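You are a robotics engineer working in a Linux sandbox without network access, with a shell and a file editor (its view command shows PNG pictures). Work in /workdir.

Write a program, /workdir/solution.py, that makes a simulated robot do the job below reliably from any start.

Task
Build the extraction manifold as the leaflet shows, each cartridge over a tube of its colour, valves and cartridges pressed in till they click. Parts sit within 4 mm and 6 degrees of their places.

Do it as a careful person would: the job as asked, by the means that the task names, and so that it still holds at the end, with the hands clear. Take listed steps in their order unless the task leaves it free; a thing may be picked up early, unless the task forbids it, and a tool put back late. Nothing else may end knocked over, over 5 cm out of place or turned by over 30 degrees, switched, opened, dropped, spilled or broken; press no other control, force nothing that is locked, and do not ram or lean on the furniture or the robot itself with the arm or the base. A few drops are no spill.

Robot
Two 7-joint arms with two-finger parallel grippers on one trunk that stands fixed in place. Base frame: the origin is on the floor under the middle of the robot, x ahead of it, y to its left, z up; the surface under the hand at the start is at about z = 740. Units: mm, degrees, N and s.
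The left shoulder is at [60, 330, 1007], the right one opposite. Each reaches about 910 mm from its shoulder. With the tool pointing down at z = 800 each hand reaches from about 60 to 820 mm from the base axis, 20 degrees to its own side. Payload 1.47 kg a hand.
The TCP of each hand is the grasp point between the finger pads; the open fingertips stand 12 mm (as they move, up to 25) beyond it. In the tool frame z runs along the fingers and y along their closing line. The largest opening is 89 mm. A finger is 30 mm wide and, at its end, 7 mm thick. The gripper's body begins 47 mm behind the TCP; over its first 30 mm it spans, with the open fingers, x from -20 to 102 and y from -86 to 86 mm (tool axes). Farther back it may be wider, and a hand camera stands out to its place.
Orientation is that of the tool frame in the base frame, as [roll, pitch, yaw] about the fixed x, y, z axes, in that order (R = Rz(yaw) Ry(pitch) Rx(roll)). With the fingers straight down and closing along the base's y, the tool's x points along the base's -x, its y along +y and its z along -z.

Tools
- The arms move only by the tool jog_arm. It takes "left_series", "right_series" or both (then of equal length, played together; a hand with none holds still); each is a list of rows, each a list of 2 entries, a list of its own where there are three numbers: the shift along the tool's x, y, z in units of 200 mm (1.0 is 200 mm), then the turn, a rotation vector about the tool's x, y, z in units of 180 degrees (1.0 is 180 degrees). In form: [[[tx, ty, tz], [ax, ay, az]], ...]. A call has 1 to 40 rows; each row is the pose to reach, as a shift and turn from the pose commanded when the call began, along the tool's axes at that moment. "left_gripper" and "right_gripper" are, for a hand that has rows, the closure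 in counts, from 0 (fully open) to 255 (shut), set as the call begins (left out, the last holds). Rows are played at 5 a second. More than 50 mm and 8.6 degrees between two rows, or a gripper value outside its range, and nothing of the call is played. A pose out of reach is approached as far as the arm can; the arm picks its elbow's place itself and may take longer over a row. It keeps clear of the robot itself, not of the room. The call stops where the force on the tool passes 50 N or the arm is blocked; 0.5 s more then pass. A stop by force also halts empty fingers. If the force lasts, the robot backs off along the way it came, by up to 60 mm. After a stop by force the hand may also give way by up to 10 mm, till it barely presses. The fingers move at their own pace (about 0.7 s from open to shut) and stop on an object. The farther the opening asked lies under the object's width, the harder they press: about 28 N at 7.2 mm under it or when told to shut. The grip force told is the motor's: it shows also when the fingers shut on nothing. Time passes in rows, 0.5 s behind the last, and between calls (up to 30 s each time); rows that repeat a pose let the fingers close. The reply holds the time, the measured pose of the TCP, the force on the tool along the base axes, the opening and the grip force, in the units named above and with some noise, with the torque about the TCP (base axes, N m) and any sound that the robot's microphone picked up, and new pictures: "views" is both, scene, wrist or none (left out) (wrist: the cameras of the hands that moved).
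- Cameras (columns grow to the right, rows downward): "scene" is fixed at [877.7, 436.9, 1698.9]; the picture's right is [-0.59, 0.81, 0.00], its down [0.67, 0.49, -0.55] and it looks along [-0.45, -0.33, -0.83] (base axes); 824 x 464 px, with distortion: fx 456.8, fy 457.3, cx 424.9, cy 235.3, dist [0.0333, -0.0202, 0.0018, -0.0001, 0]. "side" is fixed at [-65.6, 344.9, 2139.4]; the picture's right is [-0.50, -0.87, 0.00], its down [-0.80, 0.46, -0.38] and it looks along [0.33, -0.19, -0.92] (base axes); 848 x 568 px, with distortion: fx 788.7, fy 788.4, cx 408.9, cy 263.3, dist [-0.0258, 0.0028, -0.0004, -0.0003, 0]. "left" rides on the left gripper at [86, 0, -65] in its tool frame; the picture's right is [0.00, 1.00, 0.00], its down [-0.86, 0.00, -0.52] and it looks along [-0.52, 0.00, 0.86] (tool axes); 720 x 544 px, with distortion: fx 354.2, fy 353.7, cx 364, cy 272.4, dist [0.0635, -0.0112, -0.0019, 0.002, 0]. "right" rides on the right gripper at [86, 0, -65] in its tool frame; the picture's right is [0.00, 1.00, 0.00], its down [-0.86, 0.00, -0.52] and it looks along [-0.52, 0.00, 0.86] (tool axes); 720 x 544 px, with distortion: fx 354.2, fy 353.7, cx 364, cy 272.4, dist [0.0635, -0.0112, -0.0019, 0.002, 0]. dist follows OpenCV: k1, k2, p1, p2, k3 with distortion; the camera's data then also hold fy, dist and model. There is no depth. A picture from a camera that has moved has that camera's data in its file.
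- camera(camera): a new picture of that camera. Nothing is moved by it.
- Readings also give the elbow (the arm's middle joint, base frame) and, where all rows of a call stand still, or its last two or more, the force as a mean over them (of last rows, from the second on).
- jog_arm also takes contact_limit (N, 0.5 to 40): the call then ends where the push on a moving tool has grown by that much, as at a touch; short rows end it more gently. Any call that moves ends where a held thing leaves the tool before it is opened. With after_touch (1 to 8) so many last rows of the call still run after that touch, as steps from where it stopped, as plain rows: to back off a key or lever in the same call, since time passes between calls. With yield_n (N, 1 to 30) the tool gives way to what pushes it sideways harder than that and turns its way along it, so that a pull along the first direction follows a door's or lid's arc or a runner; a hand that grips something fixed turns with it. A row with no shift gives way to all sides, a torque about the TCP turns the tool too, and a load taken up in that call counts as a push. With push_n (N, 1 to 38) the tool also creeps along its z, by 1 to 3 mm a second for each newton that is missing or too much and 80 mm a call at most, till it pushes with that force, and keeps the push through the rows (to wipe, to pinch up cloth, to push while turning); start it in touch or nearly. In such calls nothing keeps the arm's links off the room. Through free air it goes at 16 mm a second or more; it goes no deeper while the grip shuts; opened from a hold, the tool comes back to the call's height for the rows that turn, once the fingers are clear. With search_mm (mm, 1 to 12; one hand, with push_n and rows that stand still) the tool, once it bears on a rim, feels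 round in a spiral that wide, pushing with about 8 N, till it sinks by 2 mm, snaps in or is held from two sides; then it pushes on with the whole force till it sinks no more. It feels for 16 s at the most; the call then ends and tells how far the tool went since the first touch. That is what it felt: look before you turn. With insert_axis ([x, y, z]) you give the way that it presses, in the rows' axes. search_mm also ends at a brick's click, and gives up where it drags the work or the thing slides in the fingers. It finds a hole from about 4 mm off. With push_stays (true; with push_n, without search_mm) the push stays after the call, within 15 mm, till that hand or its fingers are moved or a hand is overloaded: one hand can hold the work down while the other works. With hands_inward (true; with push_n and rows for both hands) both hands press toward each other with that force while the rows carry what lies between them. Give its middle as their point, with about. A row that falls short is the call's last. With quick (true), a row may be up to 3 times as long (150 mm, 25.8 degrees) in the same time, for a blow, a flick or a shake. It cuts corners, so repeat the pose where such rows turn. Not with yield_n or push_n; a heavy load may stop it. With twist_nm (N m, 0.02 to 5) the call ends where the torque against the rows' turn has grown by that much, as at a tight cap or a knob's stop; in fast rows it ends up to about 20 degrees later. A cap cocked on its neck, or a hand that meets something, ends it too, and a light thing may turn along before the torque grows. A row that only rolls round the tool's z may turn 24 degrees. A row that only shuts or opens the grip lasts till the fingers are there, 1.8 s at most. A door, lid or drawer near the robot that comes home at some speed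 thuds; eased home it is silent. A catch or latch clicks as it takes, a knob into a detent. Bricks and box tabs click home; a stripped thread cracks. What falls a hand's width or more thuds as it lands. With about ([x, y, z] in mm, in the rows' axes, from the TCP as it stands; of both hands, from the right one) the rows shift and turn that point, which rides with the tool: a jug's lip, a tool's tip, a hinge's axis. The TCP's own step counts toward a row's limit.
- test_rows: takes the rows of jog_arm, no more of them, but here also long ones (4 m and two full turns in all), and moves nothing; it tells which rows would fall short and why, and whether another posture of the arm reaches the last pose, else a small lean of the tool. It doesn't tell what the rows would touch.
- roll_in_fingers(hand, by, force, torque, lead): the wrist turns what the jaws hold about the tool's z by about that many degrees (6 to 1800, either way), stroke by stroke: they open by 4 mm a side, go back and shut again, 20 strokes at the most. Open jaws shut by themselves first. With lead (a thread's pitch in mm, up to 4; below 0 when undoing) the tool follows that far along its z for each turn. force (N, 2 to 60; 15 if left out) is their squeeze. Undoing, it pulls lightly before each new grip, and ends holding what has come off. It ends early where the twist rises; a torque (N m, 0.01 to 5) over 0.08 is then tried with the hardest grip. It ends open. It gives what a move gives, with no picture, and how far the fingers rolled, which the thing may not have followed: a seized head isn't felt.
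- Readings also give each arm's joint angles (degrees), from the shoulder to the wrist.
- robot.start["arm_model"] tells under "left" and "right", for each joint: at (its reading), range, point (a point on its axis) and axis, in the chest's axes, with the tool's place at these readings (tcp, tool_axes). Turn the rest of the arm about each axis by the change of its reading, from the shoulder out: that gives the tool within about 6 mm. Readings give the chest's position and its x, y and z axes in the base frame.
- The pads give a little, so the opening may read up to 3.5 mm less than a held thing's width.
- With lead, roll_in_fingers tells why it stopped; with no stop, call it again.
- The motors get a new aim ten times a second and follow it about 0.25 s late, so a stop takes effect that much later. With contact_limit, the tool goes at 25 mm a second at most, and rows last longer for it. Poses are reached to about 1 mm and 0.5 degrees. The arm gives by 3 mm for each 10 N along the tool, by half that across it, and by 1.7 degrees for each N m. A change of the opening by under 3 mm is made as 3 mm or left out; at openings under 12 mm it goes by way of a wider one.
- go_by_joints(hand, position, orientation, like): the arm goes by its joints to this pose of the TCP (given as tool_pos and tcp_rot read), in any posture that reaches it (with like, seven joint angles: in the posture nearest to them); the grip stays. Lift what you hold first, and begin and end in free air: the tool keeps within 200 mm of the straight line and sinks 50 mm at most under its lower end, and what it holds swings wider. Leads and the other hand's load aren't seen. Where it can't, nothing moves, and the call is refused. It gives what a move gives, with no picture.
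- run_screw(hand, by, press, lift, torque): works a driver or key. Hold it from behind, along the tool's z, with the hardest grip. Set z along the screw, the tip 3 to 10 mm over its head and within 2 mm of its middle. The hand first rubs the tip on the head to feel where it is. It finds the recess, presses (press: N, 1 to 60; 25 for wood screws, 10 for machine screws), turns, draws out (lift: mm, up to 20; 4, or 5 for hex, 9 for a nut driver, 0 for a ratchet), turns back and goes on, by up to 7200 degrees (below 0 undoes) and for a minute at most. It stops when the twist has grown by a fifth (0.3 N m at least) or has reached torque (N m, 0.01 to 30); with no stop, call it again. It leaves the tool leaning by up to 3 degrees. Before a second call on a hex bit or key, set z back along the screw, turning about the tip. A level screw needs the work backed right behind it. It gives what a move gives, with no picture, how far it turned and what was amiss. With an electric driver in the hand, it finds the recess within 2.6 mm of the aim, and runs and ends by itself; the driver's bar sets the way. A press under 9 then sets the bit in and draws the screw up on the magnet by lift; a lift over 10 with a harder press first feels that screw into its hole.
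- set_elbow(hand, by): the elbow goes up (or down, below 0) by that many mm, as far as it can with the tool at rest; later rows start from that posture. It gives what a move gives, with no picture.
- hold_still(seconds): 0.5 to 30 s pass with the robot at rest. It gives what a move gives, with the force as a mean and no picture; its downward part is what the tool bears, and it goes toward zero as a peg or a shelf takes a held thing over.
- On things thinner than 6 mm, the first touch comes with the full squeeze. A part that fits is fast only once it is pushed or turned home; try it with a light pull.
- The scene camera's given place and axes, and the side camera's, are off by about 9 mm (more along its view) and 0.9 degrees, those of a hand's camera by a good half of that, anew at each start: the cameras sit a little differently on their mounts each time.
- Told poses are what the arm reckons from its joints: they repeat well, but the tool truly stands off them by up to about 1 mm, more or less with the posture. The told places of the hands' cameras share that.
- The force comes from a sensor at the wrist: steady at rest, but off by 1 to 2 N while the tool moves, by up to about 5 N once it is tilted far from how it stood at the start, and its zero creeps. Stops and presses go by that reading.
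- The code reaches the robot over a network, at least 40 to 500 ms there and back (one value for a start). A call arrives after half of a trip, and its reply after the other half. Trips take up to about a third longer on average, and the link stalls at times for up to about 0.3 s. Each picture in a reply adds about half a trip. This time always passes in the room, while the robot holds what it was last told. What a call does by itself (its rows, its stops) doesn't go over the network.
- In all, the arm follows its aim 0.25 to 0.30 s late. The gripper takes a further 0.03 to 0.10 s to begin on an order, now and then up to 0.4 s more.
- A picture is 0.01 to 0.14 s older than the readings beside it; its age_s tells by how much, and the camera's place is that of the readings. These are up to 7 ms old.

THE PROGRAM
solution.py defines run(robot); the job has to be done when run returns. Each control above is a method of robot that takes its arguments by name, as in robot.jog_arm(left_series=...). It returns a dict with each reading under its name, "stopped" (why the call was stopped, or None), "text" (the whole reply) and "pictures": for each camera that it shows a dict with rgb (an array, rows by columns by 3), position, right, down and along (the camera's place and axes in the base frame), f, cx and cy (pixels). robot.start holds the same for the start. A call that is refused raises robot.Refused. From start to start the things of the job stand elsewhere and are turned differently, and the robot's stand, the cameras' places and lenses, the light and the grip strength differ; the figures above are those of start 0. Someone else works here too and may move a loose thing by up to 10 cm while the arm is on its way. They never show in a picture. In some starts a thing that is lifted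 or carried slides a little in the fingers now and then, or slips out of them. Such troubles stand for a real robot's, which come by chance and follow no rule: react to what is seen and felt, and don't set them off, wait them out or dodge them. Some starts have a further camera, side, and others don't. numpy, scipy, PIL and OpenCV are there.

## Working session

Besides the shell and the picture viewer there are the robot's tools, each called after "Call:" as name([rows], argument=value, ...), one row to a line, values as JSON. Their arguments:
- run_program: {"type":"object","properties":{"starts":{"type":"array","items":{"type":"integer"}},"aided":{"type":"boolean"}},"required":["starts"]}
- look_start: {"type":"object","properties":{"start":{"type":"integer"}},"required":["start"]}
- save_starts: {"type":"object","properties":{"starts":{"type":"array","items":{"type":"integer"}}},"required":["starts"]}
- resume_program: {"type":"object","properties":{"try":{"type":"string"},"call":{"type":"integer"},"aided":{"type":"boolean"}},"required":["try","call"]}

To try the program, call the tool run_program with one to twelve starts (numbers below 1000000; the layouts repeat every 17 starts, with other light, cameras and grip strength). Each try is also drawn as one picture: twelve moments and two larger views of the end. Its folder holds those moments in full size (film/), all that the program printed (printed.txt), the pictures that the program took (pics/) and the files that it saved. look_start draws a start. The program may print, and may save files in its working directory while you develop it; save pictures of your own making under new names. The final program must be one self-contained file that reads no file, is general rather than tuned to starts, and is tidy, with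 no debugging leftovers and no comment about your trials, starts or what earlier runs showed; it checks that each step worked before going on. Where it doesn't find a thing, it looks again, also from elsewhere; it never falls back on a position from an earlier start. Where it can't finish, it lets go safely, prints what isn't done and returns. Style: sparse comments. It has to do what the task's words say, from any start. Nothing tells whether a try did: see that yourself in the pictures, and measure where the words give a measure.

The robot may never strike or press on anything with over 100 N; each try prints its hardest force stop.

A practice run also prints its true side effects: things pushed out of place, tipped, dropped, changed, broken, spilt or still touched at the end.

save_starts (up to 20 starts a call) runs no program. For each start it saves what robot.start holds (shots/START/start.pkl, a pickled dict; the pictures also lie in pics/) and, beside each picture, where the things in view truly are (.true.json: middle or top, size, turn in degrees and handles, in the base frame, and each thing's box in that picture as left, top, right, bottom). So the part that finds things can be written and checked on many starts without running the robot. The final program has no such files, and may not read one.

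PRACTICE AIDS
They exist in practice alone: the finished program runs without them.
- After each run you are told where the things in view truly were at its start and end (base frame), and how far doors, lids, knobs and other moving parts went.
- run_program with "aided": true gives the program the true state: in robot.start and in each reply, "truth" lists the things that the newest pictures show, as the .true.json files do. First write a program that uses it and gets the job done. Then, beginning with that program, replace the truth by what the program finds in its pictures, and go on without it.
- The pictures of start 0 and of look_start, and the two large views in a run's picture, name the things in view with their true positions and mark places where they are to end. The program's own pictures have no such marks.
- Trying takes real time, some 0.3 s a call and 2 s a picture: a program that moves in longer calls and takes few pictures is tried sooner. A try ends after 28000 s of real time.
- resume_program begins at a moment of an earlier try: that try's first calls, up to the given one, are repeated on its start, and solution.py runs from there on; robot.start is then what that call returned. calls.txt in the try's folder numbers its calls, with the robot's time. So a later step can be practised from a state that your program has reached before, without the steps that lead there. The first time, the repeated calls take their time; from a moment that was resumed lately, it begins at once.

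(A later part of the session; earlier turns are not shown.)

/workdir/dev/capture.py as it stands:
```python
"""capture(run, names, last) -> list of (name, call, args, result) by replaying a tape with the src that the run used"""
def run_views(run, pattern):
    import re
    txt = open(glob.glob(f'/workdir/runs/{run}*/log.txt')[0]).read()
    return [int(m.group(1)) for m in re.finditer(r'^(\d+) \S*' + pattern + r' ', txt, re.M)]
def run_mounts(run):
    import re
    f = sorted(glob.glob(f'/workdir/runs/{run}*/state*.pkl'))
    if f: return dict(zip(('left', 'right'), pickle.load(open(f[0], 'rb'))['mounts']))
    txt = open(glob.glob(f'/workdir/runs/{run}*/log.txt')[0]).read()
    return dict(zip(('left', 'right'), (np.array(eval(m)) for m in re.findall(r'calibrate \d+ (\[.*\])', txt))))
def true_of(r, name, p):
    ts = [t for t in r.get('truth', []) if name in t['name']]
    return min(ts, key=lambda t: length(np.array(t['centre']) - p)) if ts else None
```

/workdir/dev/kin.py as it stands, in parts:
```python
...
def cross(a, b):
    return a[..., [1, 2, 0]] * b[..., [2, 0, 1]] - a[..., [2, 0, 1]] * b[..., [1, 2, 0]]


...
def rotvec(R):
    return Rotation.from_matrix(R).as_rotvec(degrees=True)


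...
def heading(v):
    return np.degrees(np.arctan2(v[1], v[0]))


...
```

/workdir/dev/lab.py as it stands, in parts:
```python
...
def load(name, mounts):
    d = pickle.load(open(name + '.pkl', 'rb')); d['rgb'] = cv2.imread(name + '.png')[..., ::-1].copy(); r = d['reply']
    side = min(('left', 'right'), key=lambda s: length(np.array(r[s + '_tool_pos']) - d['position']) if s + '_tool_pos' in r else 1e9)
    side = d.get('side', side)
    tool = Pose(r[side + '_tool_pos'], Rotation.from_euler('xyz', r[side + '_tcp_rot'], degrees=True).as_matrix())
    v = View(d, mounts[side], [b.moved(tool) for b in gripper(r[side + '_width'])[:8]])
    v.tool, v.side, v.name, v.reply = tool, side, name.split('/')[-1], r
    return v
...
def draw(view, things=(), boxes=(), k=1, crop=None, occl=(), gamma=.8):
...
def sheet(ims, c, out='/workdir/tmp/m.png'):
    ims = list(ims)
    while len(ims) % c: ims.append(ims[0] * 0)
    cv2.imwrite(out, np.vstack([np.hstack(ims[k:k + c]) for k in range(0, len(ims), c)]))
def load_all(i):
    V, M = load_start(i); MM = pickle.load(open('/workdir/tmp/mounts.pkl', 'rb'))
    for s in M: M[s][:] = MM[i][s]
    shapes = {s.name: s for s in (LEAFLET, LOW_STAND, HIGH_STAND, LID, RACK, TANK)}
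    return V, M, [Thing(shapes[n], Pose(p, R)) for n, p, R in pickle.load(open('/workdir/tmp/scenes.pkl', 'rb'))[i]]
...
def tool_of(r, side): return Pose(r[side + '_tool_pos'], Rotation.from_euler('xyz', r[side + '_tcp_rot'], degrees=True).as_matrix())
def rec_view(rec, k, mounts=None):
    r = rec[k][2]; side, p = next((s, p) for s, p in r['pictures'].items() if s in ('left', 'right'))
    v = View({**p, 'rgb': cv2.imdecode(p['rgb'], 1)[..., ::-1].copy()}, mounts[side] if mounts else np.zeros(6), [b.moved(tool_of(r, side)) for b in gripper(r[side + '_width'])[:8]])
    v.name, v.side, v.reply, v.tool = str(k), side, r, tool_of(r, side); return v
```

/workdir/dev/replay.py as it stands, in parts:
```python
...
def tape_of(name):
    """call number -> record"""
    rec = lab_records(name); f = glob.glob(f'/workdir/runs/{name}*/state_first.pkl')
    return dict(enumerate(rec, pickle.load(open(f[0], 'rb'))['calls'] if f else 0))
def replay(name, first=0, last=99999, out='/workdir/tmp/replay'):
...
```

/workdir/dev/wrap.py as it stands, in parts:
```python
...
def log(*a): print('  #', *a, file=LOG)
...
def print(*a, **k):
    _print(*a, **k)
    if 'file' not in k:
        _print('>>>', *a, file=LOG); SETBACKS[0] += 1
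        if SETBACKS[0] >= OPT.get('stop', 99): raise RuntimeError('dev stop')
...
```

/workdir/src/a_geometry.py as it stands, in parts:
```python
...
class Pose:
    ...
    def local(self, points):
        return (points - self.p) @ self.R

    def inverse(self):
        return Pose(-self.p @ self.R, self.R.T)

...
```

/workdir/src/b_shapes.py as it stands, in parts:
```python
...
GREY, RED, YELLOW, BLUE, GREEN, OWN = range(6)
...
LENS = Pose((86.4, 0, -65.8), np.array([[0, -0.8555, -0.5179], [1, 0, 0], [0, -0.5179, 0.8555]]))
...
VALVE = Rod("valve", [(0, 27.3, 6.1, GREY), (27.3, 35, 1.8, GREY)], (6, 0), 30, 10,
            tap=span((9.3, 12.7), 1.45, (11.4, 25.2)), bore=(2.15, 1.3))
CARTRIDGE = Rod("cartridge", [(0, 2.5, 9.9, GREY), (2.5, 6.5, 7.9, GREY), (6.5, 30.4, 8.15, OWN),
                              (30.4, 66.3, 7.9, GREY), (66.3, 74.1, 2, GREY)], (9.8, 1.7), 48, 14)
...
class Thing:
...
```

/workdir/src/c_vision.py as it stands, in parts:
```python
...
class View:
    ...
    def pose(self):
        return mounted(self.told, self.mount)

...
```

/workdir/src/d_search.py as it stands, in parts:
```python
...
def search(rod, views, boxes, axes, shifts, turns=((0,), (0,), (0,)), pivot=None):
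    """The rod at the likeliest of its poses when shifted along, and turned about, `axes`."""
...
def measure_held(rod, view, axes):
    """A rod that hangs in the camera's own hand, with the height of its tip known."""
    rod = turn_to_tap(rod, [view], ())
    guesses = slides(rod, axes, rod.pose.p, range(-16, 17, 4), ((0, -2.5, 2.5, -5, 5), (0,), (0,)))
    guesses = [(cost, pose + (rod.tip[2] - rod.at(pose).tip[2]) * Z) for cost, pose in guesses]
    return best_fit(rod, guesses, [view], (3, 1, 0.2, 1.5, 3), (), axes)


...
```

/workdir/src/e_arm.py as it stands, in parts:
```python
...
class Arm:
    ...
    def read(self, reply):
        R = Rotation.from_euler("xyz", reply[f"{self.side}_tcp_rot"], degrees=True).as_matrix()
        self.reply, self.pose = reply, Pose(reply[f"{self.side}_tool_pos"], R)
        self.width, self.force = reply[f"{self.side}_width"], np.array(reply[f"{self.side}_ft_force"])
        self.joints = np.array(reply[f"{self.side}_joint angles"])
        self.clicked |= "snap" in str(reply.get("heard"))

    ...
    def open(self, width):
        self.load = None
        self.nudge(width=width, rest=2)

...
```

```bash
cd /workdir && cat > tmp/b1.py <<'E'
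exec(open('/workdir/dev/replay.py').read())
import re
ims=[]
for run,k,shape,colour in (('028_start17',116,CARTRIDGE,RED),('028_start33',94,CARTRIDGE,RED),*[('025',k,VALVE,GREEN) for k in run_views('025','gauge>look')[:2]]):
    T=tape_of(run); M=run_mounts(run); r=T[k][2]; v=rec_view(T,k,M); touch=T[k-2][2]['left_tool_pos'][2]
    rod=Thing(shape,Pose(v.tool((0,0,touch-740-shape.length)),v.tool.R),colour)
    f=measure_held(rod,v,v.tool.R); tr=true_of(r,shape.name,f.middle)
    print(run,k,'tip',v.tool.local(f.tip),'true mid',v.tool.local(np.array(tr['centre'])),'est mid',v.tool.local(f.middle),tr, 'touch F',T[k-2][2]['left_ft_force'], M['left'])
    ims.append(draw(v,[f],k=4,crop=(f.pose(shape.length*.4*Z),640)))
sheet(ims,2)
E
python3 tmp/b1.py
```

```text
028_start17 116 tip [-1.22  0.23 86.54] true mid [-0.98  0.23 49.21] est mid [-1.72  0.2  49.49] {'name': 'red sorbent cartridge', 'centre': [595.0, 151.0, 801.0], 'size': [20.0, 20.0, 74.0], 'yaw': -78.0, 'tilt': 0, 'foot_top_z': [764.0, 837.0]} touch F [-0.4, 0.2, 0.9] [ 5.19  1.2  -5.66  0.93  0.49 -0.65]
028_start33 94 tip [-1.64 -0.37 86.65] true mid [-0.67 -0.   49.8 ] est mid [-1.8  -0.39 49.6 ] {'name': 'red sorbent cartridge', 'centre': [345.0, 290.0, 802.0], 'size': [20.0, 20.0, 74.0], 'yaw': -59.0, 'tilt': 0, 'foot_top_z': [765.0, 839.0]} touch F [0.2, 0.2, 0.0] [ 3.03  0.84 -8.7   0.07  0.08 -0.6 ]
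025 409 tip [ 1.86  0.99 51.86] true mid [ 4.02  0.36 34.51] est mid [-0.3   0.61 34.5 ] {'name': 'slip valve', 'centre': [354.0, 274.0, 783.0], 'size': [12.0, 19.0, 35.0], 'yaw': -170.0, 'tilt': 7, 'foot_top_z': [765.0, 802.0]} touch F [1.1, -0.3, 0.6] [-5.57 -6.57 -3.56  0.26  0.06  0.31]
025 474 tip [ 0.98  0.64 51.44] true mid [ 3.92  0.12 33.69] est mid [-1.19  0.4  34.08] {'name': 'slip valve', 'centre': [354.0, 275.0, 783.0], 'size': [12.0, 19.0, 35.0], 'yaw': -169.0, 'tilt': 6, 'foot_top_z': [765.0, 802.0]} touch F [0.7, 0.0, 0.1] [-5.57 -6.57 -3.56  0.26  0.06  0.31]
```

View /workdir/tmp/m.png

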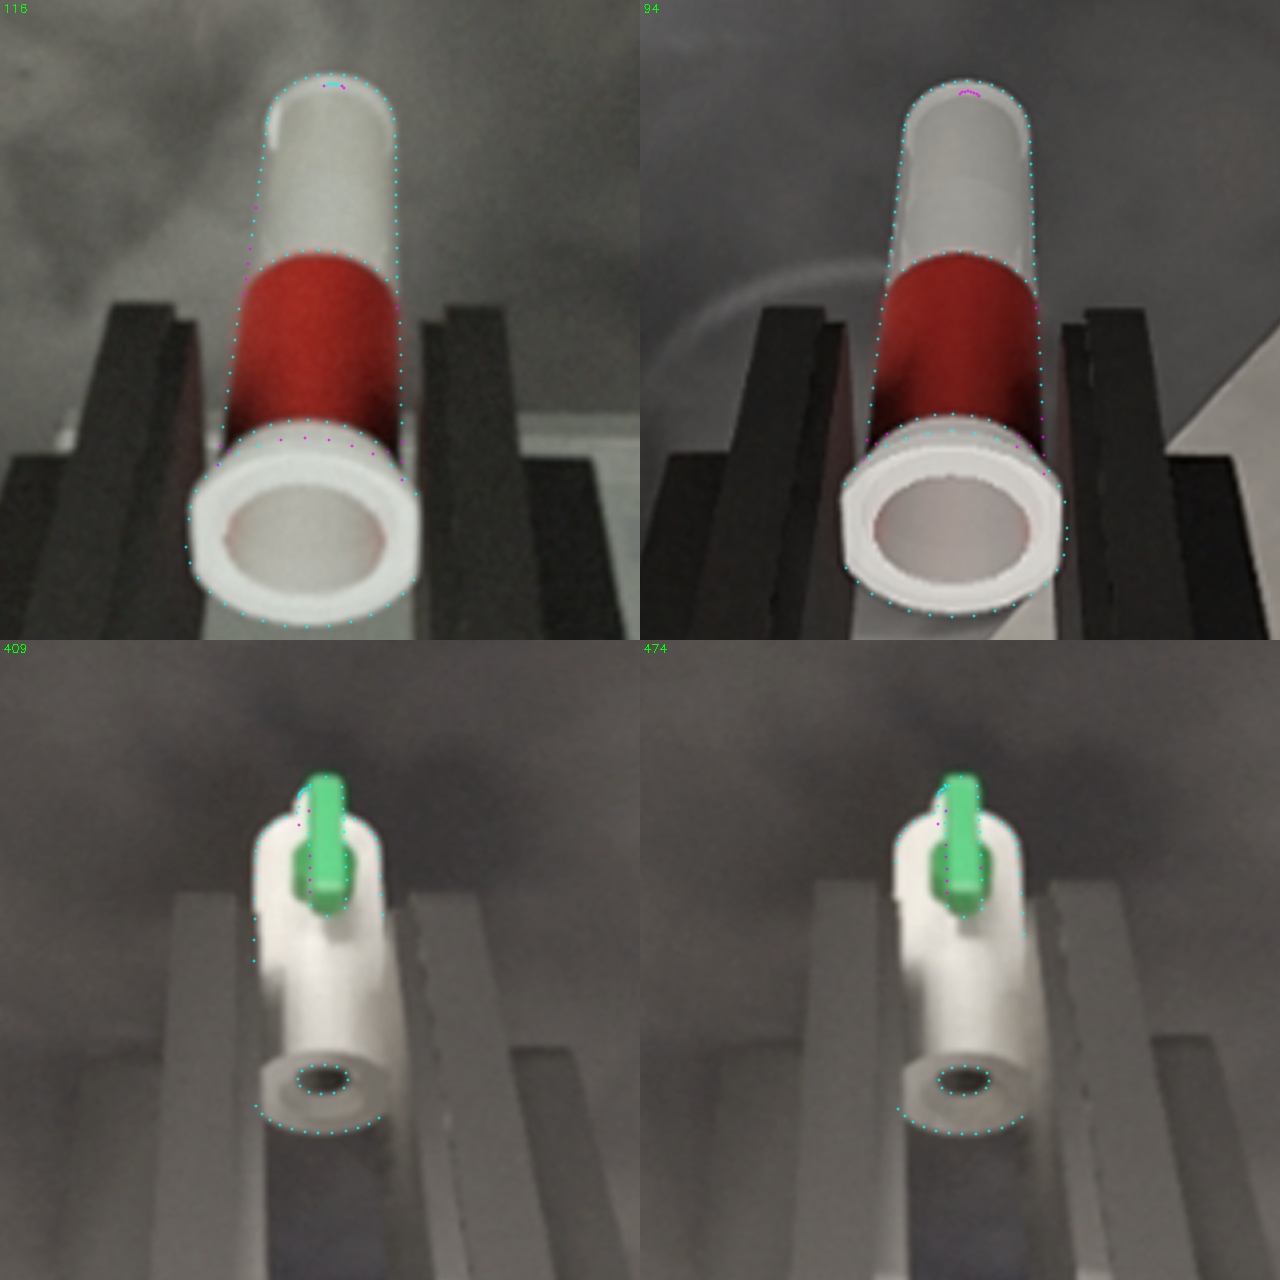

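```bash
cd /workdir && cat > tmp/b2.py <<'E'
import sys,re,glob,numpy as np
np.set_printoptions(precision=1,suppress=True,linewidth=200)
for f in sorted(glob.glob('/workdir/runs/030*/log.txt')):
    L=open(f).read().split('\n'); H=[];D=[];S=[];x=None
    for i,l in enumerate(L):
        v=lambda key,l=l: np.array([float(a) for a in re.search(key+r' \[([^\]]*)\]',l).group(1).replace(',',' ').split()])
        if 'measure_held' in l and 'TRUE' in l:
            x=v(' x'); y=np.cross([0,0,-1],x); e=v('err')
            if 'valve' in l: H.append([e@x,e@y,e[2]])
        if 'measure_held' in l and 'TRUE' not in l: x=None
        if 'find_again lid' in l and 'aim>look' in L[i-1] and x is not None:
            e=v('err'); D.append([e@x,e@y,e[2]])
        if 'measure_held' in l and 'valve' in l and 'TRUE' in l:
            S.append((float(re.search(r'tilt (\d+)',l).group(1)),*v('tilt')))
    if H: print(f.split('/')[-2],'held',np.mean(H,0),'lid',np.mean(D,0),'diff',np.mean(H,0)-np.mean(D,0),'tilts true/est',[tuple(np.round(s[:2],1).tolist()) for s in S][:6])
E
python3 tmp/b2.py; grep -A9 "gauge>jog" runs/030_start38/log.txt | head -32 | cut -c1-230
```

```text
030_start2 held [-1.9 -0.8  0.1] lid [-0.6 -0.5  0.2] diff [-1.3 -0.3 -0.1] tilts true/est [(2.0, -0.5), (1.0, 0.3), (0.0, 0.4), (1.0, 0.6), (1.0, 0.7), (1.0, 1.1)]
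030_start34 held [-1.4  0.4 -0.1] lid [0.3 0.1 0.2] diff [-1.7  0.2 -0.2] tilts true/est [(1.0, 0.2), (0.0, 0.5), (0.0, 0.2), (1.0, 0.6), (0.0, 1.1), (4.0, -1.6)]
030_start35 held [-2.8 -0.9  0. ] lid [ 0.6 -1.3  1.1] diff [-3.5  0.5 -1. ] tilts true/est [(1.0, 1.9), (0.0, 1.0), (1.0, 1.5), (1.0, 1.9), (0.0, 1.4)]
030_start37 held [-1.5  0.1  0.2] lid [0.2 0.1 0.6] diff [-1.8 -0.  -0.5] tilts true/est [(0.0, -0.2), (0.0, -1.3), (1.0, -0.5), (1.0, -0.9), (0.0, 0.3), (1.0, -0.2)]
030_start38 held [-2.1 -0.4  0.2] lid [0.  0.3 0.9] diff [-2.1 -0.7 -0.7] tilts true/est [(0.0, -0.7), (0.0, -0.7), (1.0, -0.2), (0.0, -0.0), (0.0, 0.4), (0.0, -0.2)]
030_start43 held [-0.8 -0.5 -0.2] lid [ 0.5 -0.2  0.5] diff [-1.4 -0.3 -0.7] tilts true/est [(0.0, 0.6), (1.0, 0.8), (0.0, 0.9), (1.0, 0.8), (0.0, 0.9), (1.0, 0.4)]
030_start44 held [-2.  -0.1  0.3] lid [-0.6 -0.2  0.5] diff [-1.4  0.1 -0.3] tilts true/est [(1.0, 0.3), (1.0, 0.5), (1.0, 0.7), (0.0, -0.1), (1.0, 0.7), (0.0, 0.3)]
265 plug_in>gauge>jog l [365.8 450.5 814.7] F [ 0.3 -1.3 -0.1] w 11.2  
266 plug_in>gauge>feel>jog l [365.7 450.2 792. ] F [ 0.4 -0.9  0.2] w 11.2  touch
267 plug_in>gauge l [364.6 450.  816.4] F [ 0.  -1.  -0.2] w 11.2  
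268 plug_in>gauge>look l [365.4 450.3 816.9] F [ 0.4 -0.9  0. ] w 11.2 PIC 
  # measure_held valve [365.5 450.2 782.4] ax [-0.0, 0.01, -1.0] x [0.01, -1.0, -0.01] TRUE err [0.5 2.2 0.4] yaw 0.0 tilt 0 sup 0.78/77 tipshift [-3.5 -0.  -0.1] roll -0.4 tilt [-0.7  0.4]
269 plug_in>aim>travel>rise l [365.  449.3 936.2] F [ 0.8 -1.6 -0.4] w 11.2  
270 plug_in>aim>travel l [314.3 274.6 946.8] F [ 0.6 -1.3  0. ] w 11.2  
271 plug_in>aim>look l [314.4 275.  947.2] F [ 0.4 -1.1 -0.1] w 11.2 PIC 
  # find_again lid [361.6 255.1 858.7] yaw 0.4 TRUE err [-0.4  1.1  0.7] yaw -180.0 tilt 0 sup 0.93/159 moved [1.  0.5 0.7]
  # measure_slide mark [-0.2 -0.  -0.6] roll 0.1 yaw 0.6 yaw 0.0 tilt 1 sup 0.65/75
--
313 plug_in>gauge>jog l [366.2 449.5 815.1] F [ 0.6 -1.5 -0.3] w 11.2  
314 plug_in>gauge>feel>jog l [365.1 449.7 791.7] F [ 0.3 -1.3 -0.3] w 11.2  touch
315 plug_in>gauge l [365.7 449.9 816.8] F [ 0.5 -1.8 -0.4] w 11.2  
316 plug_in>gauge>look l [365.5 449.8 816.3] F [ 0.5 -1.8 -0.2] w 11.2 PIC 
  # measure_held valve [365.6 449.  782.1] ax [0.0, 0.01, -1.0] x [0.01, -1.0, -0.01] TRUE err [0.6 2.  0.1] yaw 0.0 tilt 0 sup 0.76/77 tipshift [-3.  -0.1 -0.1] roll -0.3 tilt [-0.7  0.2]
317 plug_in>aim>travel>rise l [364.2 449.6 936. ] F [ 0.3 -1.6 -0.6] w 11.2  
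318 plug_in>aim>travel l [361.1 276.3 963.7] F [ 0.7 -1.6 -0.3] w 11.2  
319 plug_in>aim>look l [361.1 276.3 963.7] F [ 0.7 -1.8 -0.2] w 11.2 PIC 
  # find_again lid [361.8 253.9 859.1] yaw 0.4 TRUE err [-0.2 -0.1  1.1] yaw -180.0 tilt 0 sup 0.96/155 moved [ 0.2 -1.2  0.3]
  # measure_slide mark [-0.1 -0.1 -0.7] roll 0.5 yaw 0.9 yaw 0.0 tilt 0 sup 0.81/76
--
363 plug_in>gauge>jog l [364.8 450.9 815.3] F [ 0.3 -1.8 -0.6] w 11.2  
364 plug_in>gauge>feel>jog l [365.6 450.9 792.7] F [ 0.  -1.7 -0.8] w 11.2  touch
365 plug_in>gauge l [364.7 450.5 817.4] F [ 0.  -1.9 -0.7] w 11.2  
366 plug_in>gauge>look l [364.8 450.6 817.6] F [-0.1 -1.7 -0.9] w 11.2 PIC 
  # measure_held valve [364.3 448.2 782.4] ax [-0.01, 0.0, -1.0] x [0.01, -1.0, -0.0] TRUE err [0.3 2.2 0.4] yaw 0.0 tilt 1 sup 0.82/77 tipshift [-1.8  0.7 -0.1] roll -0.0 tilt [-0.2  0.5]
367 plug_in>aim>travel>rise l [365.5 450.1 936.6] F [ 0.4 -1.9 -0.5] w 11.2  
368 plug_in>aim>travel l [407.6 277.1 950.2] F [ 0.  -1.8 -0.5] w 11.2  
369 plug_in>aim>look l [407.5 277.1 950.2] F [ 0.3 -1.7 -0.9] w 11.2 PIC 
  # find_again lid [362.1 253.4 859.2] yaw 0.4 TRUE err [ 0.1 -0.6  1.2] yaw -180.0 tilt 0 sup 0.94/140 moved [ 0.2 -0.5  0.2]
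  # measure_slide mark [ 0.3 -0.2  0. ] roll 0.7 yaw 1.1 yaw 0.0 tilt 0 sup 0.60/76
```

```bash
cd /workdir && cat > tmp/b3.py <<'E'
exec(open('/workdir/dev/replay.py').read())
import re
MM=pickle.load(open('tmp/mounts.pkl','rb')); rows={'left':[MM[i]['left'] for i in MM] if isinstance(MM,dict) else [m['left'] for m in MM],'right':[MM[i]['right'] for i in MM] if isinstance(MM,dict) else [m['right'] for m in MM]}
for f in glob.glob('runs/030*/log.txt'):
    if f.split('/')[1] in('030_start2','030_start6'): continue
    m=re.findall(r'calibrate \d+ (\[.*\])',open(f).read())
    rows['left'].append(np.array(eval(m[0]))); rows['right'].append(np.array(eval(m[1])))
for s in rows:
    a=np.array(rows[s]); print(s,len(a),a.mean(0),a.std(0))
V,M,S=load_all(0)
for n,v in V.items():
    rel=v.tool.inverse()@v.told; print(n,rel.p,rotvec(LENS.R.T@rel.R),v.K[0,0],v.K[1,1])
E
python3 tmp/b3.py | head -14; cat dev/probe_hold.py | head -40
```

```text
left 27 [-1.27 -0.88  0.86 -0.01 -0.01  0.12] [3.42 3.37 5.68 0.29 0.35 0.3 ]
right 27 [ 0.05  0.66 -0.14 -0.05  0.1   0.06] [2.54 3.21 7.87 0.25 0.33 0.29]
L0 [ 86.81  -0.07 -65.69] [ 0.08 -0.04  0.05] 354.2 353.7
L1 [ 87.05   0.05 -65.85] [0.   0.03 0.  ] 354.2 353.7
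L2 [ 86.76   0.24 -65.61] [ 0.03 -0.02  0.03] 354.2 353.7
L3 [ 86.8    0.07 -66.02] [ 0.1  -0.07  0.02] 354.2 353.7
Lc0 [ 86.61   0.1  -65.98] [ 0.03 -0.07 -0.01] 354.2 353.7
Lc1 [ 86.99   0.56 -65.56] [ 0.03 -0.02  0.02] 354.2 353.7
Lc2 [ 85.94  -0.4  -65.89] [0.13 0.05 0.01] 354.2 353.7
Lc3 [ 86.35   0.35 -65.85] [ 0.05 -0.03  0.06] 354.2 353.7
Lc4 [ 87.15  -0.56 -65.45] [0.06 0.   0.05] 354.2 353.7
R0 [ 86.05   0.02 -64.41] [0.03 0.05 0.01] 354.2 353.7
R1 [ 85.42   0.03 -64.33] [0.06 0.05 0.02] 354.2 353.7
R2 [ 86.31  -0.05 -63.94] [ 0.08 -0.07  0.04] 354.2 353.7
def run(robot):
    job = Job(robot); L, R = job.arms; b = job.bench
    job.survey()
    choose = job.choose
    def once(step, key):
        job.choose = lambda step: sorted(choose(step), key=key)
        job.fetch(step)
        job.gauge(job.handy(step.place(), Pose(L.load.pose.p), (0,) if step.shape.tap else (0, 180)))
        job.stand_up(L)
        log('stood', describe(b.loose[-1]))
    c0 = np.array(next((t['centre'] for t in robot.start['truth'] if 'cart' in t['name']), (0, 0, 0)))
    for step, key in ((STAGES[3][0], lambda r: 0), (STAGES[4][0], lambda r: length(r.pose(37 * Z) - c0)), (STAGES[4][2], lambda r: 0), (STAGES[3][0], lambda r: -r.upright)):
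        try: once(step, key)
        except Setback as e:
            print('Setback', e); job.recover()
            if L.load: job.put_away(L)
    L.park()
```

```bash
cd /workdir && cat > tmp/b4.py <<'E'
exec(open('/workdir/dev/replay.py').read())
for run in ('028_start17','028_start33'):
    T=tape_of(run); txt=dict((int(l.split()[0]),l.split()[1]) for l in open(f'runs/{run}/log.txt') if l[0].isdigit())
    for k in T:
        r=T[k][2]
        if isinstance(r,str) or k==0: continue
        for s,p in r['pictures'].items():
            if s=='left':
                tool=tool_of(r,s); R=np.c_[p['right'],p['down'],p['along']]; Rt=R@LENS.R.T
                d=np.array(p['position'])-tool.p-Rt@np.array([86,0,-65.])
                print(run[4:],k,txt[k][-22:].ljust(22),tool.p.round(),'yaw %4.0f'%heading(tool.R[:,0]),'tool',d@Rt,'base',d)
print(p['position'],p['right'],r['left_tool_pos'],r['left_tcp_rot'])
E
python3 tmp/b4.py
```

```text
start17 3 survey>overview>look   [ 372.  450. 1079.] yaw  180 tool [ 0.59  0.23 -0.59] base [-0.46  0.24  0.69]
start17 5 survey>overview>look   [ 372.  150. 1078.] yaw -180 tool [ 0.65 -0.22 -0.39] base [-0.57 -0.22  0.5 ]
start17 7 survey>overview>look   [ 560.  150. 1059.] yaw    0 tool [ 0.77 -0.15 -0.32] base [0.49 0.15 0.67]
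start17 9 survey>overview>look   [ 560.  449. 1058.] yaw    0 tool [ 0.62 -0.13 -0.64] base [0.2  0.13 0.87]
start17 11 verview>calibrate>look [299. -96. 897.] yaw    0 tool [ 0.76 -0.16 -0.73] base [0.27 0.16 1.02]
start17 15 verview>calibrate>look [339. -56. 897.] yaw  -90 tool [ 1.02 -0.04 -0.51] base [ 0.04 -0.61  0.97]
start17 17 verview>calibrate>look [267. -96. 905.] yaw -180 tool [ 0.35 -0.08 -0.85] base [-0.48 -0.08  0.79]
start17 19 verview>calibrate>look [338. -24. 906.] yaw   90 tool [ 0.07 -0.14 -0.24] base [-0.14  0.1   0.23]
start17 21 verview>calibrate>look [ 338. -123.  900.] yaw   90 tool [ 0.83 -0.22 -0.34] base [-0.22  0.6   0.67]
start17 54 fetch>hand_over>look   [ 398. -235.  984.] yaw  -46 tool [ 0.53  0.58 -0.39] base [-0.17 -0.26  0.82]
start17 56 fetch>hand_over>look   [ 398. -235.  984.] yaw -135 tool [ 0.98 -0.11 -0.45] base [-0.47 -0.29  0.93]
start17 69 gauge>look             [636. 529. 816.] yaw  102 tool [ 0.4  -0.2  -0.49] base [-0.27  0.35  0.49]
start17 72 stand_up>look          [334.   9. 935.] yaw  -49 tool [ 0.24 -0.24 -0.42] base [ 0.31 -0.05  0.45]
start17 101 fetch>hand_over>look   [ 395. -226. 1002.] yaw  -45 tool [ 0.7   0.41 -0.46] base [ 0.07 -0.25  0.89]
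start17 103 fetch>hand_over>look   [ 396. -226. 1002.] yaw -134 tool [ 0.96 -0.35 -0.39] base [-0.26 -0.42  0.97]
start17 116 gauge>look             [595. 150. 850.] yaw  -78 tool [ 0.69  0.15 -0.53] base [-0.01 -0.71  0.53]
start17 119 stand_up>look          [448.   9. 971.] yaw  -40 tool [ 0.22  0.14 -0.65] base [ 0.08 -0.25  0.65]
start17 125 pect_rod>views_of>look [371. 162. 930.] yaw  -28 tool [ 0.87 -0.23 -0.68] base [0.45 0.01 1.03]
start17 127 pect_rod>views_of>look [480. 103. 913.] yaw  -29 tool [-0.16 -0.21 -0.52] base [0.03 0.22 0.54]
start17 150 fetch>hand_over>look   [ 397. -226. 1003.] yaw  -46 tool [ 0.96  0.46 -0.15] base [ 0.17 -0.64  0.84]
start17 152 fetch>hand_over>look   [ 396. -226. 1002.] yaw -135 tool [ 0.93 -0.15 -0.28] base [-0.42 -0.4   0.8 ]
start17 165 gauge>look             [596. 152. 851.] yaw  -78 tool [ 0.36 -0.01 -0.34] base [ 0.08 -0.36  0.34]
start17 168 stand_up>look          [446. -31. 970.] yaw  -43 tool [ 0.22 -0.04 -0.49] base [ 0.2  -0.12  0.49]
start33 3 survey>overview>look   [ 372.  450. 1079.] yaw  180 tool [ 0.3  -0.05 -0.31] base [-0.23 -0.05  0.36]
start33 5 survey>overview>look   [ 372.  150. 1078.] yaw -180 tool [ 0.3  -0.01 -0.55] base [-0.19 -0.01  0.6 ]
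start33 7 survey>overview>look   [ 560.  150. 1059.] yaw    0 tool [ 0.77  0.04 -0.28] base [ 0.51 -0.04  0.65]
start33 9 survey>overview>look   [ 560.  450. 1059.] yaw    0 tool [ 0.8  -0.03 -0.22] base [0.57 0.03 0.6 ]
start33 11 verview>calibrate>look [ 343. -135.  900.] yaw   -0 tool [ 0.96 -0.23 -0.23] base [0.7  0.23 0.69]
start33 15 verview>calibrate>look [383. -95. 900.] yaw  -90 tool [ 0.67 -0.11 -0.3 ] base [ 0.11 -0.42  0.6 ]
start33 17 verview>calibrate>look [ 311. -135.  908.] yaw -180 tool [-0.1   0.1  -0.71] base [-0.01  0.1   0.72]
start33 19 verview>calibrate>look [383. -63. 908.] yaw   90 tool [ 0.24 -0.25 -0.38] base [-0.25  0.29  0.34]
start33 21 verview>calibrate>look [ 383. -162.  903.] yaw   90 tool [ 0.8   0.27 -0.16] base [0.27 0.65 0.5 ]
start33 45 pect_rod>views_of>look [618. 150. 927.] yaw  -18 tool [ 1.1  -0.11  0.  ] base [ 0.93 -0.19  0.57]
start33 47 pect_rod>views_of>look [631.  57. 911.] yaw -108 tool [ 0.06 -0.12 -0.26] base [ 0.09 -0.13  0.25]
start33 79 fetch>hand_over>look   [ 405. -284. 1001.] yaw  -45 tool [ 0.71  0.21 -0.09] base [ 0.24 -0.44  0.56]
start33 81 fetch>hand_over>look   [ 405. -284. 1001.] yaw -134 tool [ 0.76 -0.55  0.02] base [ 0.02 -0.68  0.65]
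start33 94 gauge>look             [345. 290. 852.] yaw  -59 tool [ 0.3  -0.53 -0.34] base [0.61 0.02 0.34]
start33 97 stand_up>look          [496. -42. 970.] yaw  -40 tool [ 0.58 -0.45 -0.41] base [ 0.73 -0.03  0.41]
start33 128 fetch>hand_over>look   [ 444. -266. 1002.] yaw  -46 tool [ 0.78  0.29 -0.33] base [ 0.21 -0.34  0.8 ]
start33 130 fetch>hand_over>look   [ 445. -266. 1002.] yaw -135 tool [ 0.62 -0.7  -0.33] base [ 0.22 -0.41  0.88]
start33 143 gauge>look             [346. 290. 852.] yaw  -58 tool [ 0.41  0.16 -0.56] base [ 0.08 -0.43  0.56]
start33 146 stand_up>look          [497. -81. 971.] yaw  -43 tool [ 0.54 -0.4  -0.1 ] base [ 0.67 -0.09  0.1 ]
[ 560.5 -140.5 1034.9] [-0.69 -0.73 -0.  ] [496.4, -80.3, 909.2] [-179.7, 0.6, -42.9]
```

```bash
cd /workdir && cat > dev/presses.py <<'E'
import sys,re,glob,numpy as np
for f in sorted(sum((glob.glob(f'/workdir/runs/{a}*/log.txt') for a in sys.argv[1:]),[])):
    print(f.split('/')[-2]); rows=[]; kind=''
    for l in open(f):
        if '# measure_held' in l: kind='V' if 'valve' in l else 'C'
        if l[0].isdigit() and 'press>' in l:
            p,F=[[float(a) for a in m.split()] for m in re.findall(r'\[([^\]]*)\]',l)[:2]]; rows.append((p[2],F[2],'snap' in l,int(l.split()[0]),'press_top' in l))
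        if '# press height' in l:
            g=float(re.search(r'goal \[([^\]]*)\]',l).group(1).split()[2]); z=rows[0][1]
            print(' ',rows[0][3],'T' if rows[0][4] else kind,' '.join(f"{h-g:.1f}/{F-z:.0f}{'*' if s else ''}" for h,F,s,*_ in rows[1:])); rows=[]
E
python3 dev/presses.py 030 | cut -c1-190
```

```text
030_start2
  255 V 6.4/0 6.2/3 5.1/6 4.4/10 3.9/11 3.4/13 2.4/17 -1.0/15* -0.9/10 -0.8/7 -0.8/4
  302 V 5.9/0 5.8/2 5.2/5 4.8/8 4.3/11 3.6/13 3.1/16 2.5/19 -1.6/16* -1.6/12 -1.6/8 -1.6/6
  351 V 5.9/0 5.9/3 4.9/5 4.5/9 4.2/11 3.2/14 2.9/16 2.6/20 2.3/22 -1.8/19* -1.9/14 -2.0/9 -2.0/6 -2.0/4
  492 V 5.4/0 5.4/3 5.0/5 4.7/8 3.8/9 3.4/11 2.7/13 -1.2/12* -1.1/9 -1.1/7 -1.1/5
  582 V 5.4/0 5.6/3 5.0/5 4.4/8 4.0/11 3.1/12 2.6/16 2.2/17 -1.7/16* -1.8/11 -1.8/7 -1.8/6 -1.8/4
  640 V 6.0/0 6.1/4 4.2/4 4.0/6 3.0/8 2.5/10 -0.2/9 -0.9/12* -1.0/9 -1.0/7 -1.0/5
  718 C 6.8/0 6.6/3 5.9/6 5.6/9 5.1/12 4.8/14 3.8/16 3.5/19 3.1/21 -1.7/19* -1.7/12 -1.8/6 -1.6/5
  766 C 6.9/-0 6.7/3 5.9/6 5.6/8 5.0/11 4.0/12 3.6/15 3.2/18 -0.7/16* -0.9/11 -0.9/7 -1.0/4
  813 C 6.6/0 6.5/3 5.7/6 5.3/9 4.6/12 3.5/13 3.2/16 2.9/18 -1.4/16* -1.4/11 -1.3/6 -1.4/3
  863 C 7.0/0 6.8/3 6.1/5 5.7/8 5.4/10 5.0/13 4.8/16 3.5/18 3.3/21 3.0/23 2.5/26 -1.9/23* -1.9/16 -1.9/11 -1.8/7 -1.8/5
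  932 C 7.0/0 7.0/3 6.1/6 5.7/8 5.4/11 5.1/13 4.9/16 4.6/20 3.1/21 3.0/24 2.6/26 2.2/29 -0.1/30 -2.2/29 -4.2/29 -4.5/23 -4.6/16 -4.5/9 -4.3/7
  988 C 5.4/-0 5.3/3 4.8/6 4.2/8 3.7/9 2.9/12 2.2/15 -1.1/14* -1.0/9 -1.0/6 -1.1/3
  1010 T 0.9/2 0.6/5 0.8/8 0.7/12 0.5/14 0.4/17 0.3/21 0.3/24 0.2/27 0.1/30 -4.1/28* -4.1/22 -3.8/14 -3.6/10 -3.4/6
030_start34
  255 V 5.8/0 5.8/2 4.8/4 4.4/7 4.1/10 3.1/11 2.6/15 2.1/18 -1.6/14* -1.7/11 -1.7/8 -1.6/6
  334 V 5.8/0 5.6/4 4.9/6 4.6/8 4.3/11 3.0/12 2.5/15 -1.2/12* -1.4/12 -1.1/6 -1.1/5
  383 V 6.0/-0 6.1/3 5.6/5 5.2/8 4.7/10 3.7/12 3.5/15 2.7/18 -1.0/15* -1.1/12 -1.0/7 -1.0/4
  431 V 5.9/0 5.9/3 5.4/6 5.1/8 4.8/12 4.3/15 4.2/18 3.1/19 2.9/21 2.2/24 0.3/25 -3.1/24* -2.9/18 -3.1/11 -3.1/7 -3.1/4
  498 V 6.7/0 6.5/2 6.5/7 6.6/10 6.6/13 6.7/16 6.7/19 6.5/23 6.1/16 6.1/11 4.4/4
  520 V 6.7/0 6.7/3 6.7/6 6.8/9 6.8/12 6.7/16 6.7/19 6.6/24 6.3/17 6.2/13 6.2/6 6.2/4
  543 V 6.8/1 6.6/3 6.6/9 6.6/11 6.6/15 6.5/19 6.5/22 6.6/15 6.3/8 6.4/4
  564 V 6.7/0 6.7/3 6.7/7 6.7/11 6.7/14 6.6/17 6.6/22 6.7/15 6.5/9 6.5/6
  585 V 5.7/0 5.7/1 4.9/4 4.7/6 4.3/9 3.5/12 2.8/15 2.2/17 -1.1/13* -1.4/12 -1.4/7 -1.5/6
  649 V 7.4/0 7.3/2 6.4/4 5.4/6 4.8/9 3.7/11 3.3/14 2.8/16 -0.9/14* -1.1/11 -1.1/7 -1.1/4
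  753 C 6.8/0 6.8/3 6.2/5 5.4/8 5.1/11 4.9/13 4.6/16 4.4/18 3.2/20 3.0/23 2.6/25 2.5/28 -4.0/23* -4.2/17 -4.3/11 -4.3/6 -4.2/4
  808 C 6.4/0 6.3/3 5.8/5 5.2/8 5.0/10 4.5/13 3.2/15 2.9/18 2.7/20 2.3/22 -2.0/20* -2.0/14 -2.1/9 -2.2/6 -2.2/3
  874 C 6.1/-1 6.3/2 5.4/5 4.9/8 4.8/11 3.5/12 3.2/15 2.6/19 -1.6/14* -1.7/12 -1.7/7 -1.6/5
  922 C 6.4/-0 6.2/3 5.9/6 5.5/8 4.5/10 4.2/12 3.2/15 -0.9/12* -1.0/9 -1.1/6 -1.1/4
  987 C 6.8/0 6.7/3 5.6/6 5.4/8 5.3/11 4.9/13 4.5/16 3.7/17 3.1/22 2.7/24 2.5/27 -2.1/23* -2.1/18 -2.1/11 -2.1/7 -2.1/4
  1043 C 6.2/1 6.5/3 5.5/6 5.0/8 4.6/11 4.4/14 3.4/16 2.9/18 2.4/21 1.9/24 -2.7/22* -2.8/16 -2.9/9 -2.8/5
030_start35
  377 V 4.3/0 4.4/3 3.8/5 3.5/8 3.0/11 1.7/12 0.8/16 0.4/18 -2.5/17* -2.6/12 -2.5/8 -2.5/4
  426 V 4.8/1 4.7/3 3.9/6 3.4/8 2.5/10 1.8/13 1.3/16 -2.1/14* -2.1/10 -2.1/7 -2.1/3
  477 V 6.5/0 5.6/3 5.5/6 3.5/6 3.0/9 2.0/12 -1.0/9* -1.1/9 -1.1/4
  537 V 5.6/0 5.6/3 5.6/8 5.6/11 5.5/15 5.5/18 5.5/20 5.5/24 3.4/24 2.5/25 2.5/30 2.3/33 2.0/36 1.2/38 0.9/41 0.8/36 0.8/28 0.8/22 0.8/14
  593 V 5.0/0 4.8/3 4.3/5 3.9/9 3.7/12 2.4/15 1.9/17 1.4/19 -2.0/17* -1.9/13 -1.8/8 -1.8/4
030_start37
  288 V 5.4/0 5.4/3 4.7/6 4.2/8 3.1/10 2.6/13 1.9/18 -1.6/15* -1.6/11 -1.5/7 -1.5/3
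  350 V 3.8/0 3.7/3 3.0/6 2.5/9 1.4/10 0.8/14 -3.0/12* -3.2/9 -3.3/5
  396 V 5.3/0 5.2/4 4.5/6 4.0/10 3.1/13 2.7/14 2.0/18 -1.5/14* -1.5/11 -1.6/6
  459 V 5.7/-0 5.7/3 5.0/6 4.8/8 4.4/12 3.5/14 2.8/19 2.1/22 -1.9/17* -1.8/12 -2.0/8 -2.0/5
  522 V 6.2/1 5.4/3 4.4/6 3.7/9 2.8/11 2.0/14 -1.3/11* -1.4/9 -1.4/6
  582 V 5.7/0 5.6/4 5.2/6 4.8/8 4.1/12 3.3/14 2.8/17 -1.1/14* -1.5/10 -1.5/6
  674 C 6.3/1 6.2/3 5.1/7 4.7/10 3.8/12 3.4/16 2.6/18 -1.4/15* -1.5/10 -1.5/6
  722 C 6.5/0 6.5/3 5.6/6 5.1/9 4.7/12 3.7/14 3.4/16 3.2/20 -1.9/17* -2.2/11 -2.2/6 -2.0/4
  777 C 6.2/0 6.2/3 5.4/6 5.1/10 4.7/12 4.6/15 3.6/19 3.2/21 2.4/25 -1.7/21* -1.9/13 -1.9/8 -1.8/5
  825 C 8.4/0 8.0/4 7.3/7 7.1/10 6.7/13 6.4/16 5.1/18 5.0/20 4.6/25 4.3/27 -0.2/26* 0.0/18 -0.3/10 0.2/5
  874 C 5.8/-0 5.4/3 5.0/6 4.8/9 3.6/11 3.0/13 -0.7/11* -0.7/8 -0.7/5
  918 C 5.3/-0 5.1/3 4.8/6 4.4/9 3.5/11 3.0/12 0.1/12* 0.0/8 0.0/5
030_start38
  272 V 5.8/-0 5.6/3 5.0/5 4.5/9 4.1/13 2.9/16 2.5/19 1.8/22 -1.7/18* -2.0/13 -2.0/7 -2.0/3
  320 V 5.5/0 5.1/3 4.3/5 4.0/9 2.6/12 2.2/15 -1.8/11* -1.8/8 -1.7/5
  370 V 5.2/1 5.2/3 4.4/7 4.0/10 3.5/14 2.4/16 2.1/18 1.4/22 -2.4/18* -2.3/12 -2.3/8 -2.3/4
  420 V 5.5/0 5.4/3 4.4/6 4.0/10 3.6/11 2.6/14 1.9/18 -1.4/15* -1.2/10 -1.2/7 -1.4/3
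  468 V 6.2/0 5.2/3 4.4/7 4.0/10 3.6/13 2.6/15 2.1/18 1.2/20 -2.1/18* -1.9/13 -1.9/8 -1.9/5
  533 V 5.5/0 5.1/3 4.6/7 4.2/9 3.8/12 2.9/14 2.7/17 1.5/22 -2.1/17* -2.1/12 -2.2/7 -2.2/5
  601 C 6.0/0 5.8/4 5.1/7 4.6/10 3.7/12 3.2/15 0.3/14 -1.3/16* -1.5/10 -1.6/5
  646 C 6.3/1 6.0/4 5.5/7 5.0/10 4.7/13 4.4/17 4.3/19 2.7/21 2.5/25 2.2/28 1.2/30 -1.9/30 -3.9/30 -10.1/26* -10.5/16 -10.5/10 -10.4/5
  717 C 5.5/0 5.2/4 4.6/6 4.2/9 3.3/11 2.6/13 2.0/16 -1.9/13* -2.0/10 -2.0/5
  778 C 5.9/0 5.8/3 5.1/6 4.4/10 3.5/12 3.0/15 -0.7/12* -0.5/8 -0.5/4
  839 C 6.6/1 6.5/3 5.6/7 5.2/10 4.8/13 4.5/17 3.5/18 2.7/21 2.3/25 -2.0/21* -2.0/15 -2.0/7 -2.1/6
  889 C 6.0/0 6.0/3 5.0/6 4.5/8 4.2/13 3.9/15 3.0/17 2.6/20 2.0/22 1.5/25 -2.6/23* -2.8/16 -2.8/9 -2.8/5
030_start39
030_start41
030_start42
030_start43
  265 V 5.0/0 4.9/3 4.3/5 4.0/8 3.6/11 3.3/15 2.1/16 1.7/20 0.9/23 -0.2/24 -4.4/20* -4.5/15 -4.5/9 -4.5/4
  316 V 5.4/0 5.3/3 4.9/6 4.5/9 3.5/11 2.6/14 2.1/18 -0.9/15* -0.9/11 -0.9/7 -1.3/4
  412 V 5.1/0 5.1/3 4.2/7 3.9/9 2.9/11 2.3/14 -1.2/12* -1.2/8 -1.3/6
  460 V 5.8/0 5.5/3 4.7/6 4.2/9 3.5/11 3.0/14 2.3/16 -1.5/14* -1.5/10 -1.5/6 -1.5/3
  522 V 5.6/0 5.7/3 5.1/6 4.7/9 4.4/12 3.3/15 2.7/18 2.2/21 -1.7/19* -1.7/11 -1.7/7 -1.7/4
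  599 V 5.8/-0 5.7/3 5.1/5 4.2/9 3.3/11 2.9/14 2.1/17 -1.4/15* -1.2/10 -1.2/6
  668 C 5.9/-1 5.7/2 5.0/6 4.7/9 4.5/12 3.4/14 3.1/16 2.5/19 -1.3/16* -1.7/11 -1.7/6 -1.6/4
  759 C 7.2/0 6.8/3 6.1/6 5.6/10 5.4/12 5.1/15 4.9/18 3.4/20 3.2/24 2.6/28 -1.8/24* -1.9/17 -1.9/9 -1.8/4
  825 C 6.8/1 7.2/4 6.1/7 5.6/10 5.1/12 4.7/17 4.7/19 3.4/20 3.1/24 2.4/27 -1.7/24* -1.9/17 -1.9/9 -1.9/6 -1.7/4
  891 C 6.5/1 6.3/3 5.4/6 4.9/10 4.6/13 4.3/15 3.9/19 3.0/20 2.5/24 2.1/26 -2.2/24* -2.1/17 -2.3/10 -2.4/7 -2.3/4
  985 C 7.5/1 7.2/3 6.3/6 5.8/9 5.3/12 5.1/16 4.9/19 4.8/22 3.6/24 3.1/27 2.7/31 -2.2/27* -2.5/20 -2.4/11 -2.2/6
030_start44
  250 V 4.9/0 5.0/3 4.6/5 4.1/8 3.0/10 2.5/13 -0.4/11* -0.4/10 -0.4/6
  296 V 5.7/0 5.8/3 4.8/6 4.6/8 4.2/11 3.3/12 2.8/15 2.3/19 2.0/21 -2.1/19* -2.1/14 -2.1/9 -2.1/5
  348 V 5.8/0 5.8/3 5.3/5 4.9/8 4.7/10 4.4/13 4.2/14 3.0/18 2.7/19 1.9/22 -2.3/19* -2.4/14 -2.6/10 -2.7/7 -2.7/6
  417 V 5.9/0 5.8/3 5.4/5 4.6/8 4.1/11 3.2/13 2.9/15 2.1/18 -1.4/16* -1.5/12 -1.5/8 -1.5/5
  466 V 4.8/-0 5.0/3 4.7/5 4.0/7 3.0/10 2.2/12 -0.2/12 -1.3/13* -1.4/11 -1.5/8 -1.5/5
  531 V 6.8/-0 6.4/2 5.8/5 5.3/7 5.0/10 4.8/12 4.3/16 3.4/17 3.2/20 2.5/22 1.7/24 -2.8/21* -2.8/17 -2.9/11 -2.9/7 -2.9/6
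  614 C 6.9/0 6.8/3 6.4/5 5.8/8 5.5/11 4.7/13 3.7/15 3.4/17 3.1/19 -1.4/17* -1.3/11 -1.4/8 -1.4/6 -1.4/4
  663 C 6.8/-0 6.8/3 6.3/5 5.8/8 5.6/10 5.3/13 5.0/16 4.7/19 3.4/20 3.1/23 2.8/26 2.5/28 1.1/30 -1.3/30 -7.5/25* -7.9/19 -7.7/11 -7.7/7 -7.8/5
  720 C 5.3/0 5.5/3 5.1/5 4.7/8 3.9/9 3.2/12 2.6/14 -1.2/12* -1.2/8 -1.2/6 -1.2/4
  786 C 7.3/1 6.8/3 6.2/6 5.9/8 5.4/11 4.5/13 4.1/15 3.4/18 -0.2/15* -0.1/12 -0.4/7 -0.3/4
  855 C 7.4/0 7.3/3 6.9/6 6.1/8 5.8/11 5.6/13 5.3/16 5.1/18 3.8/21 3.7/24 2.9/26 2.4/30 -2.1/26* -2.2/20 -2.1/12 -2.1/8 -2.2/6
  927 C 6.3/0 6.4/3 5.9/5 5.5/8 5.3/11 4.8/13 3.8/14 3.2/18 2.8/20 2.6/22 -2.0/20* -2.2/14 -2.2/9 -2.2/7 -2.2/4
030_start45
030_start6
```

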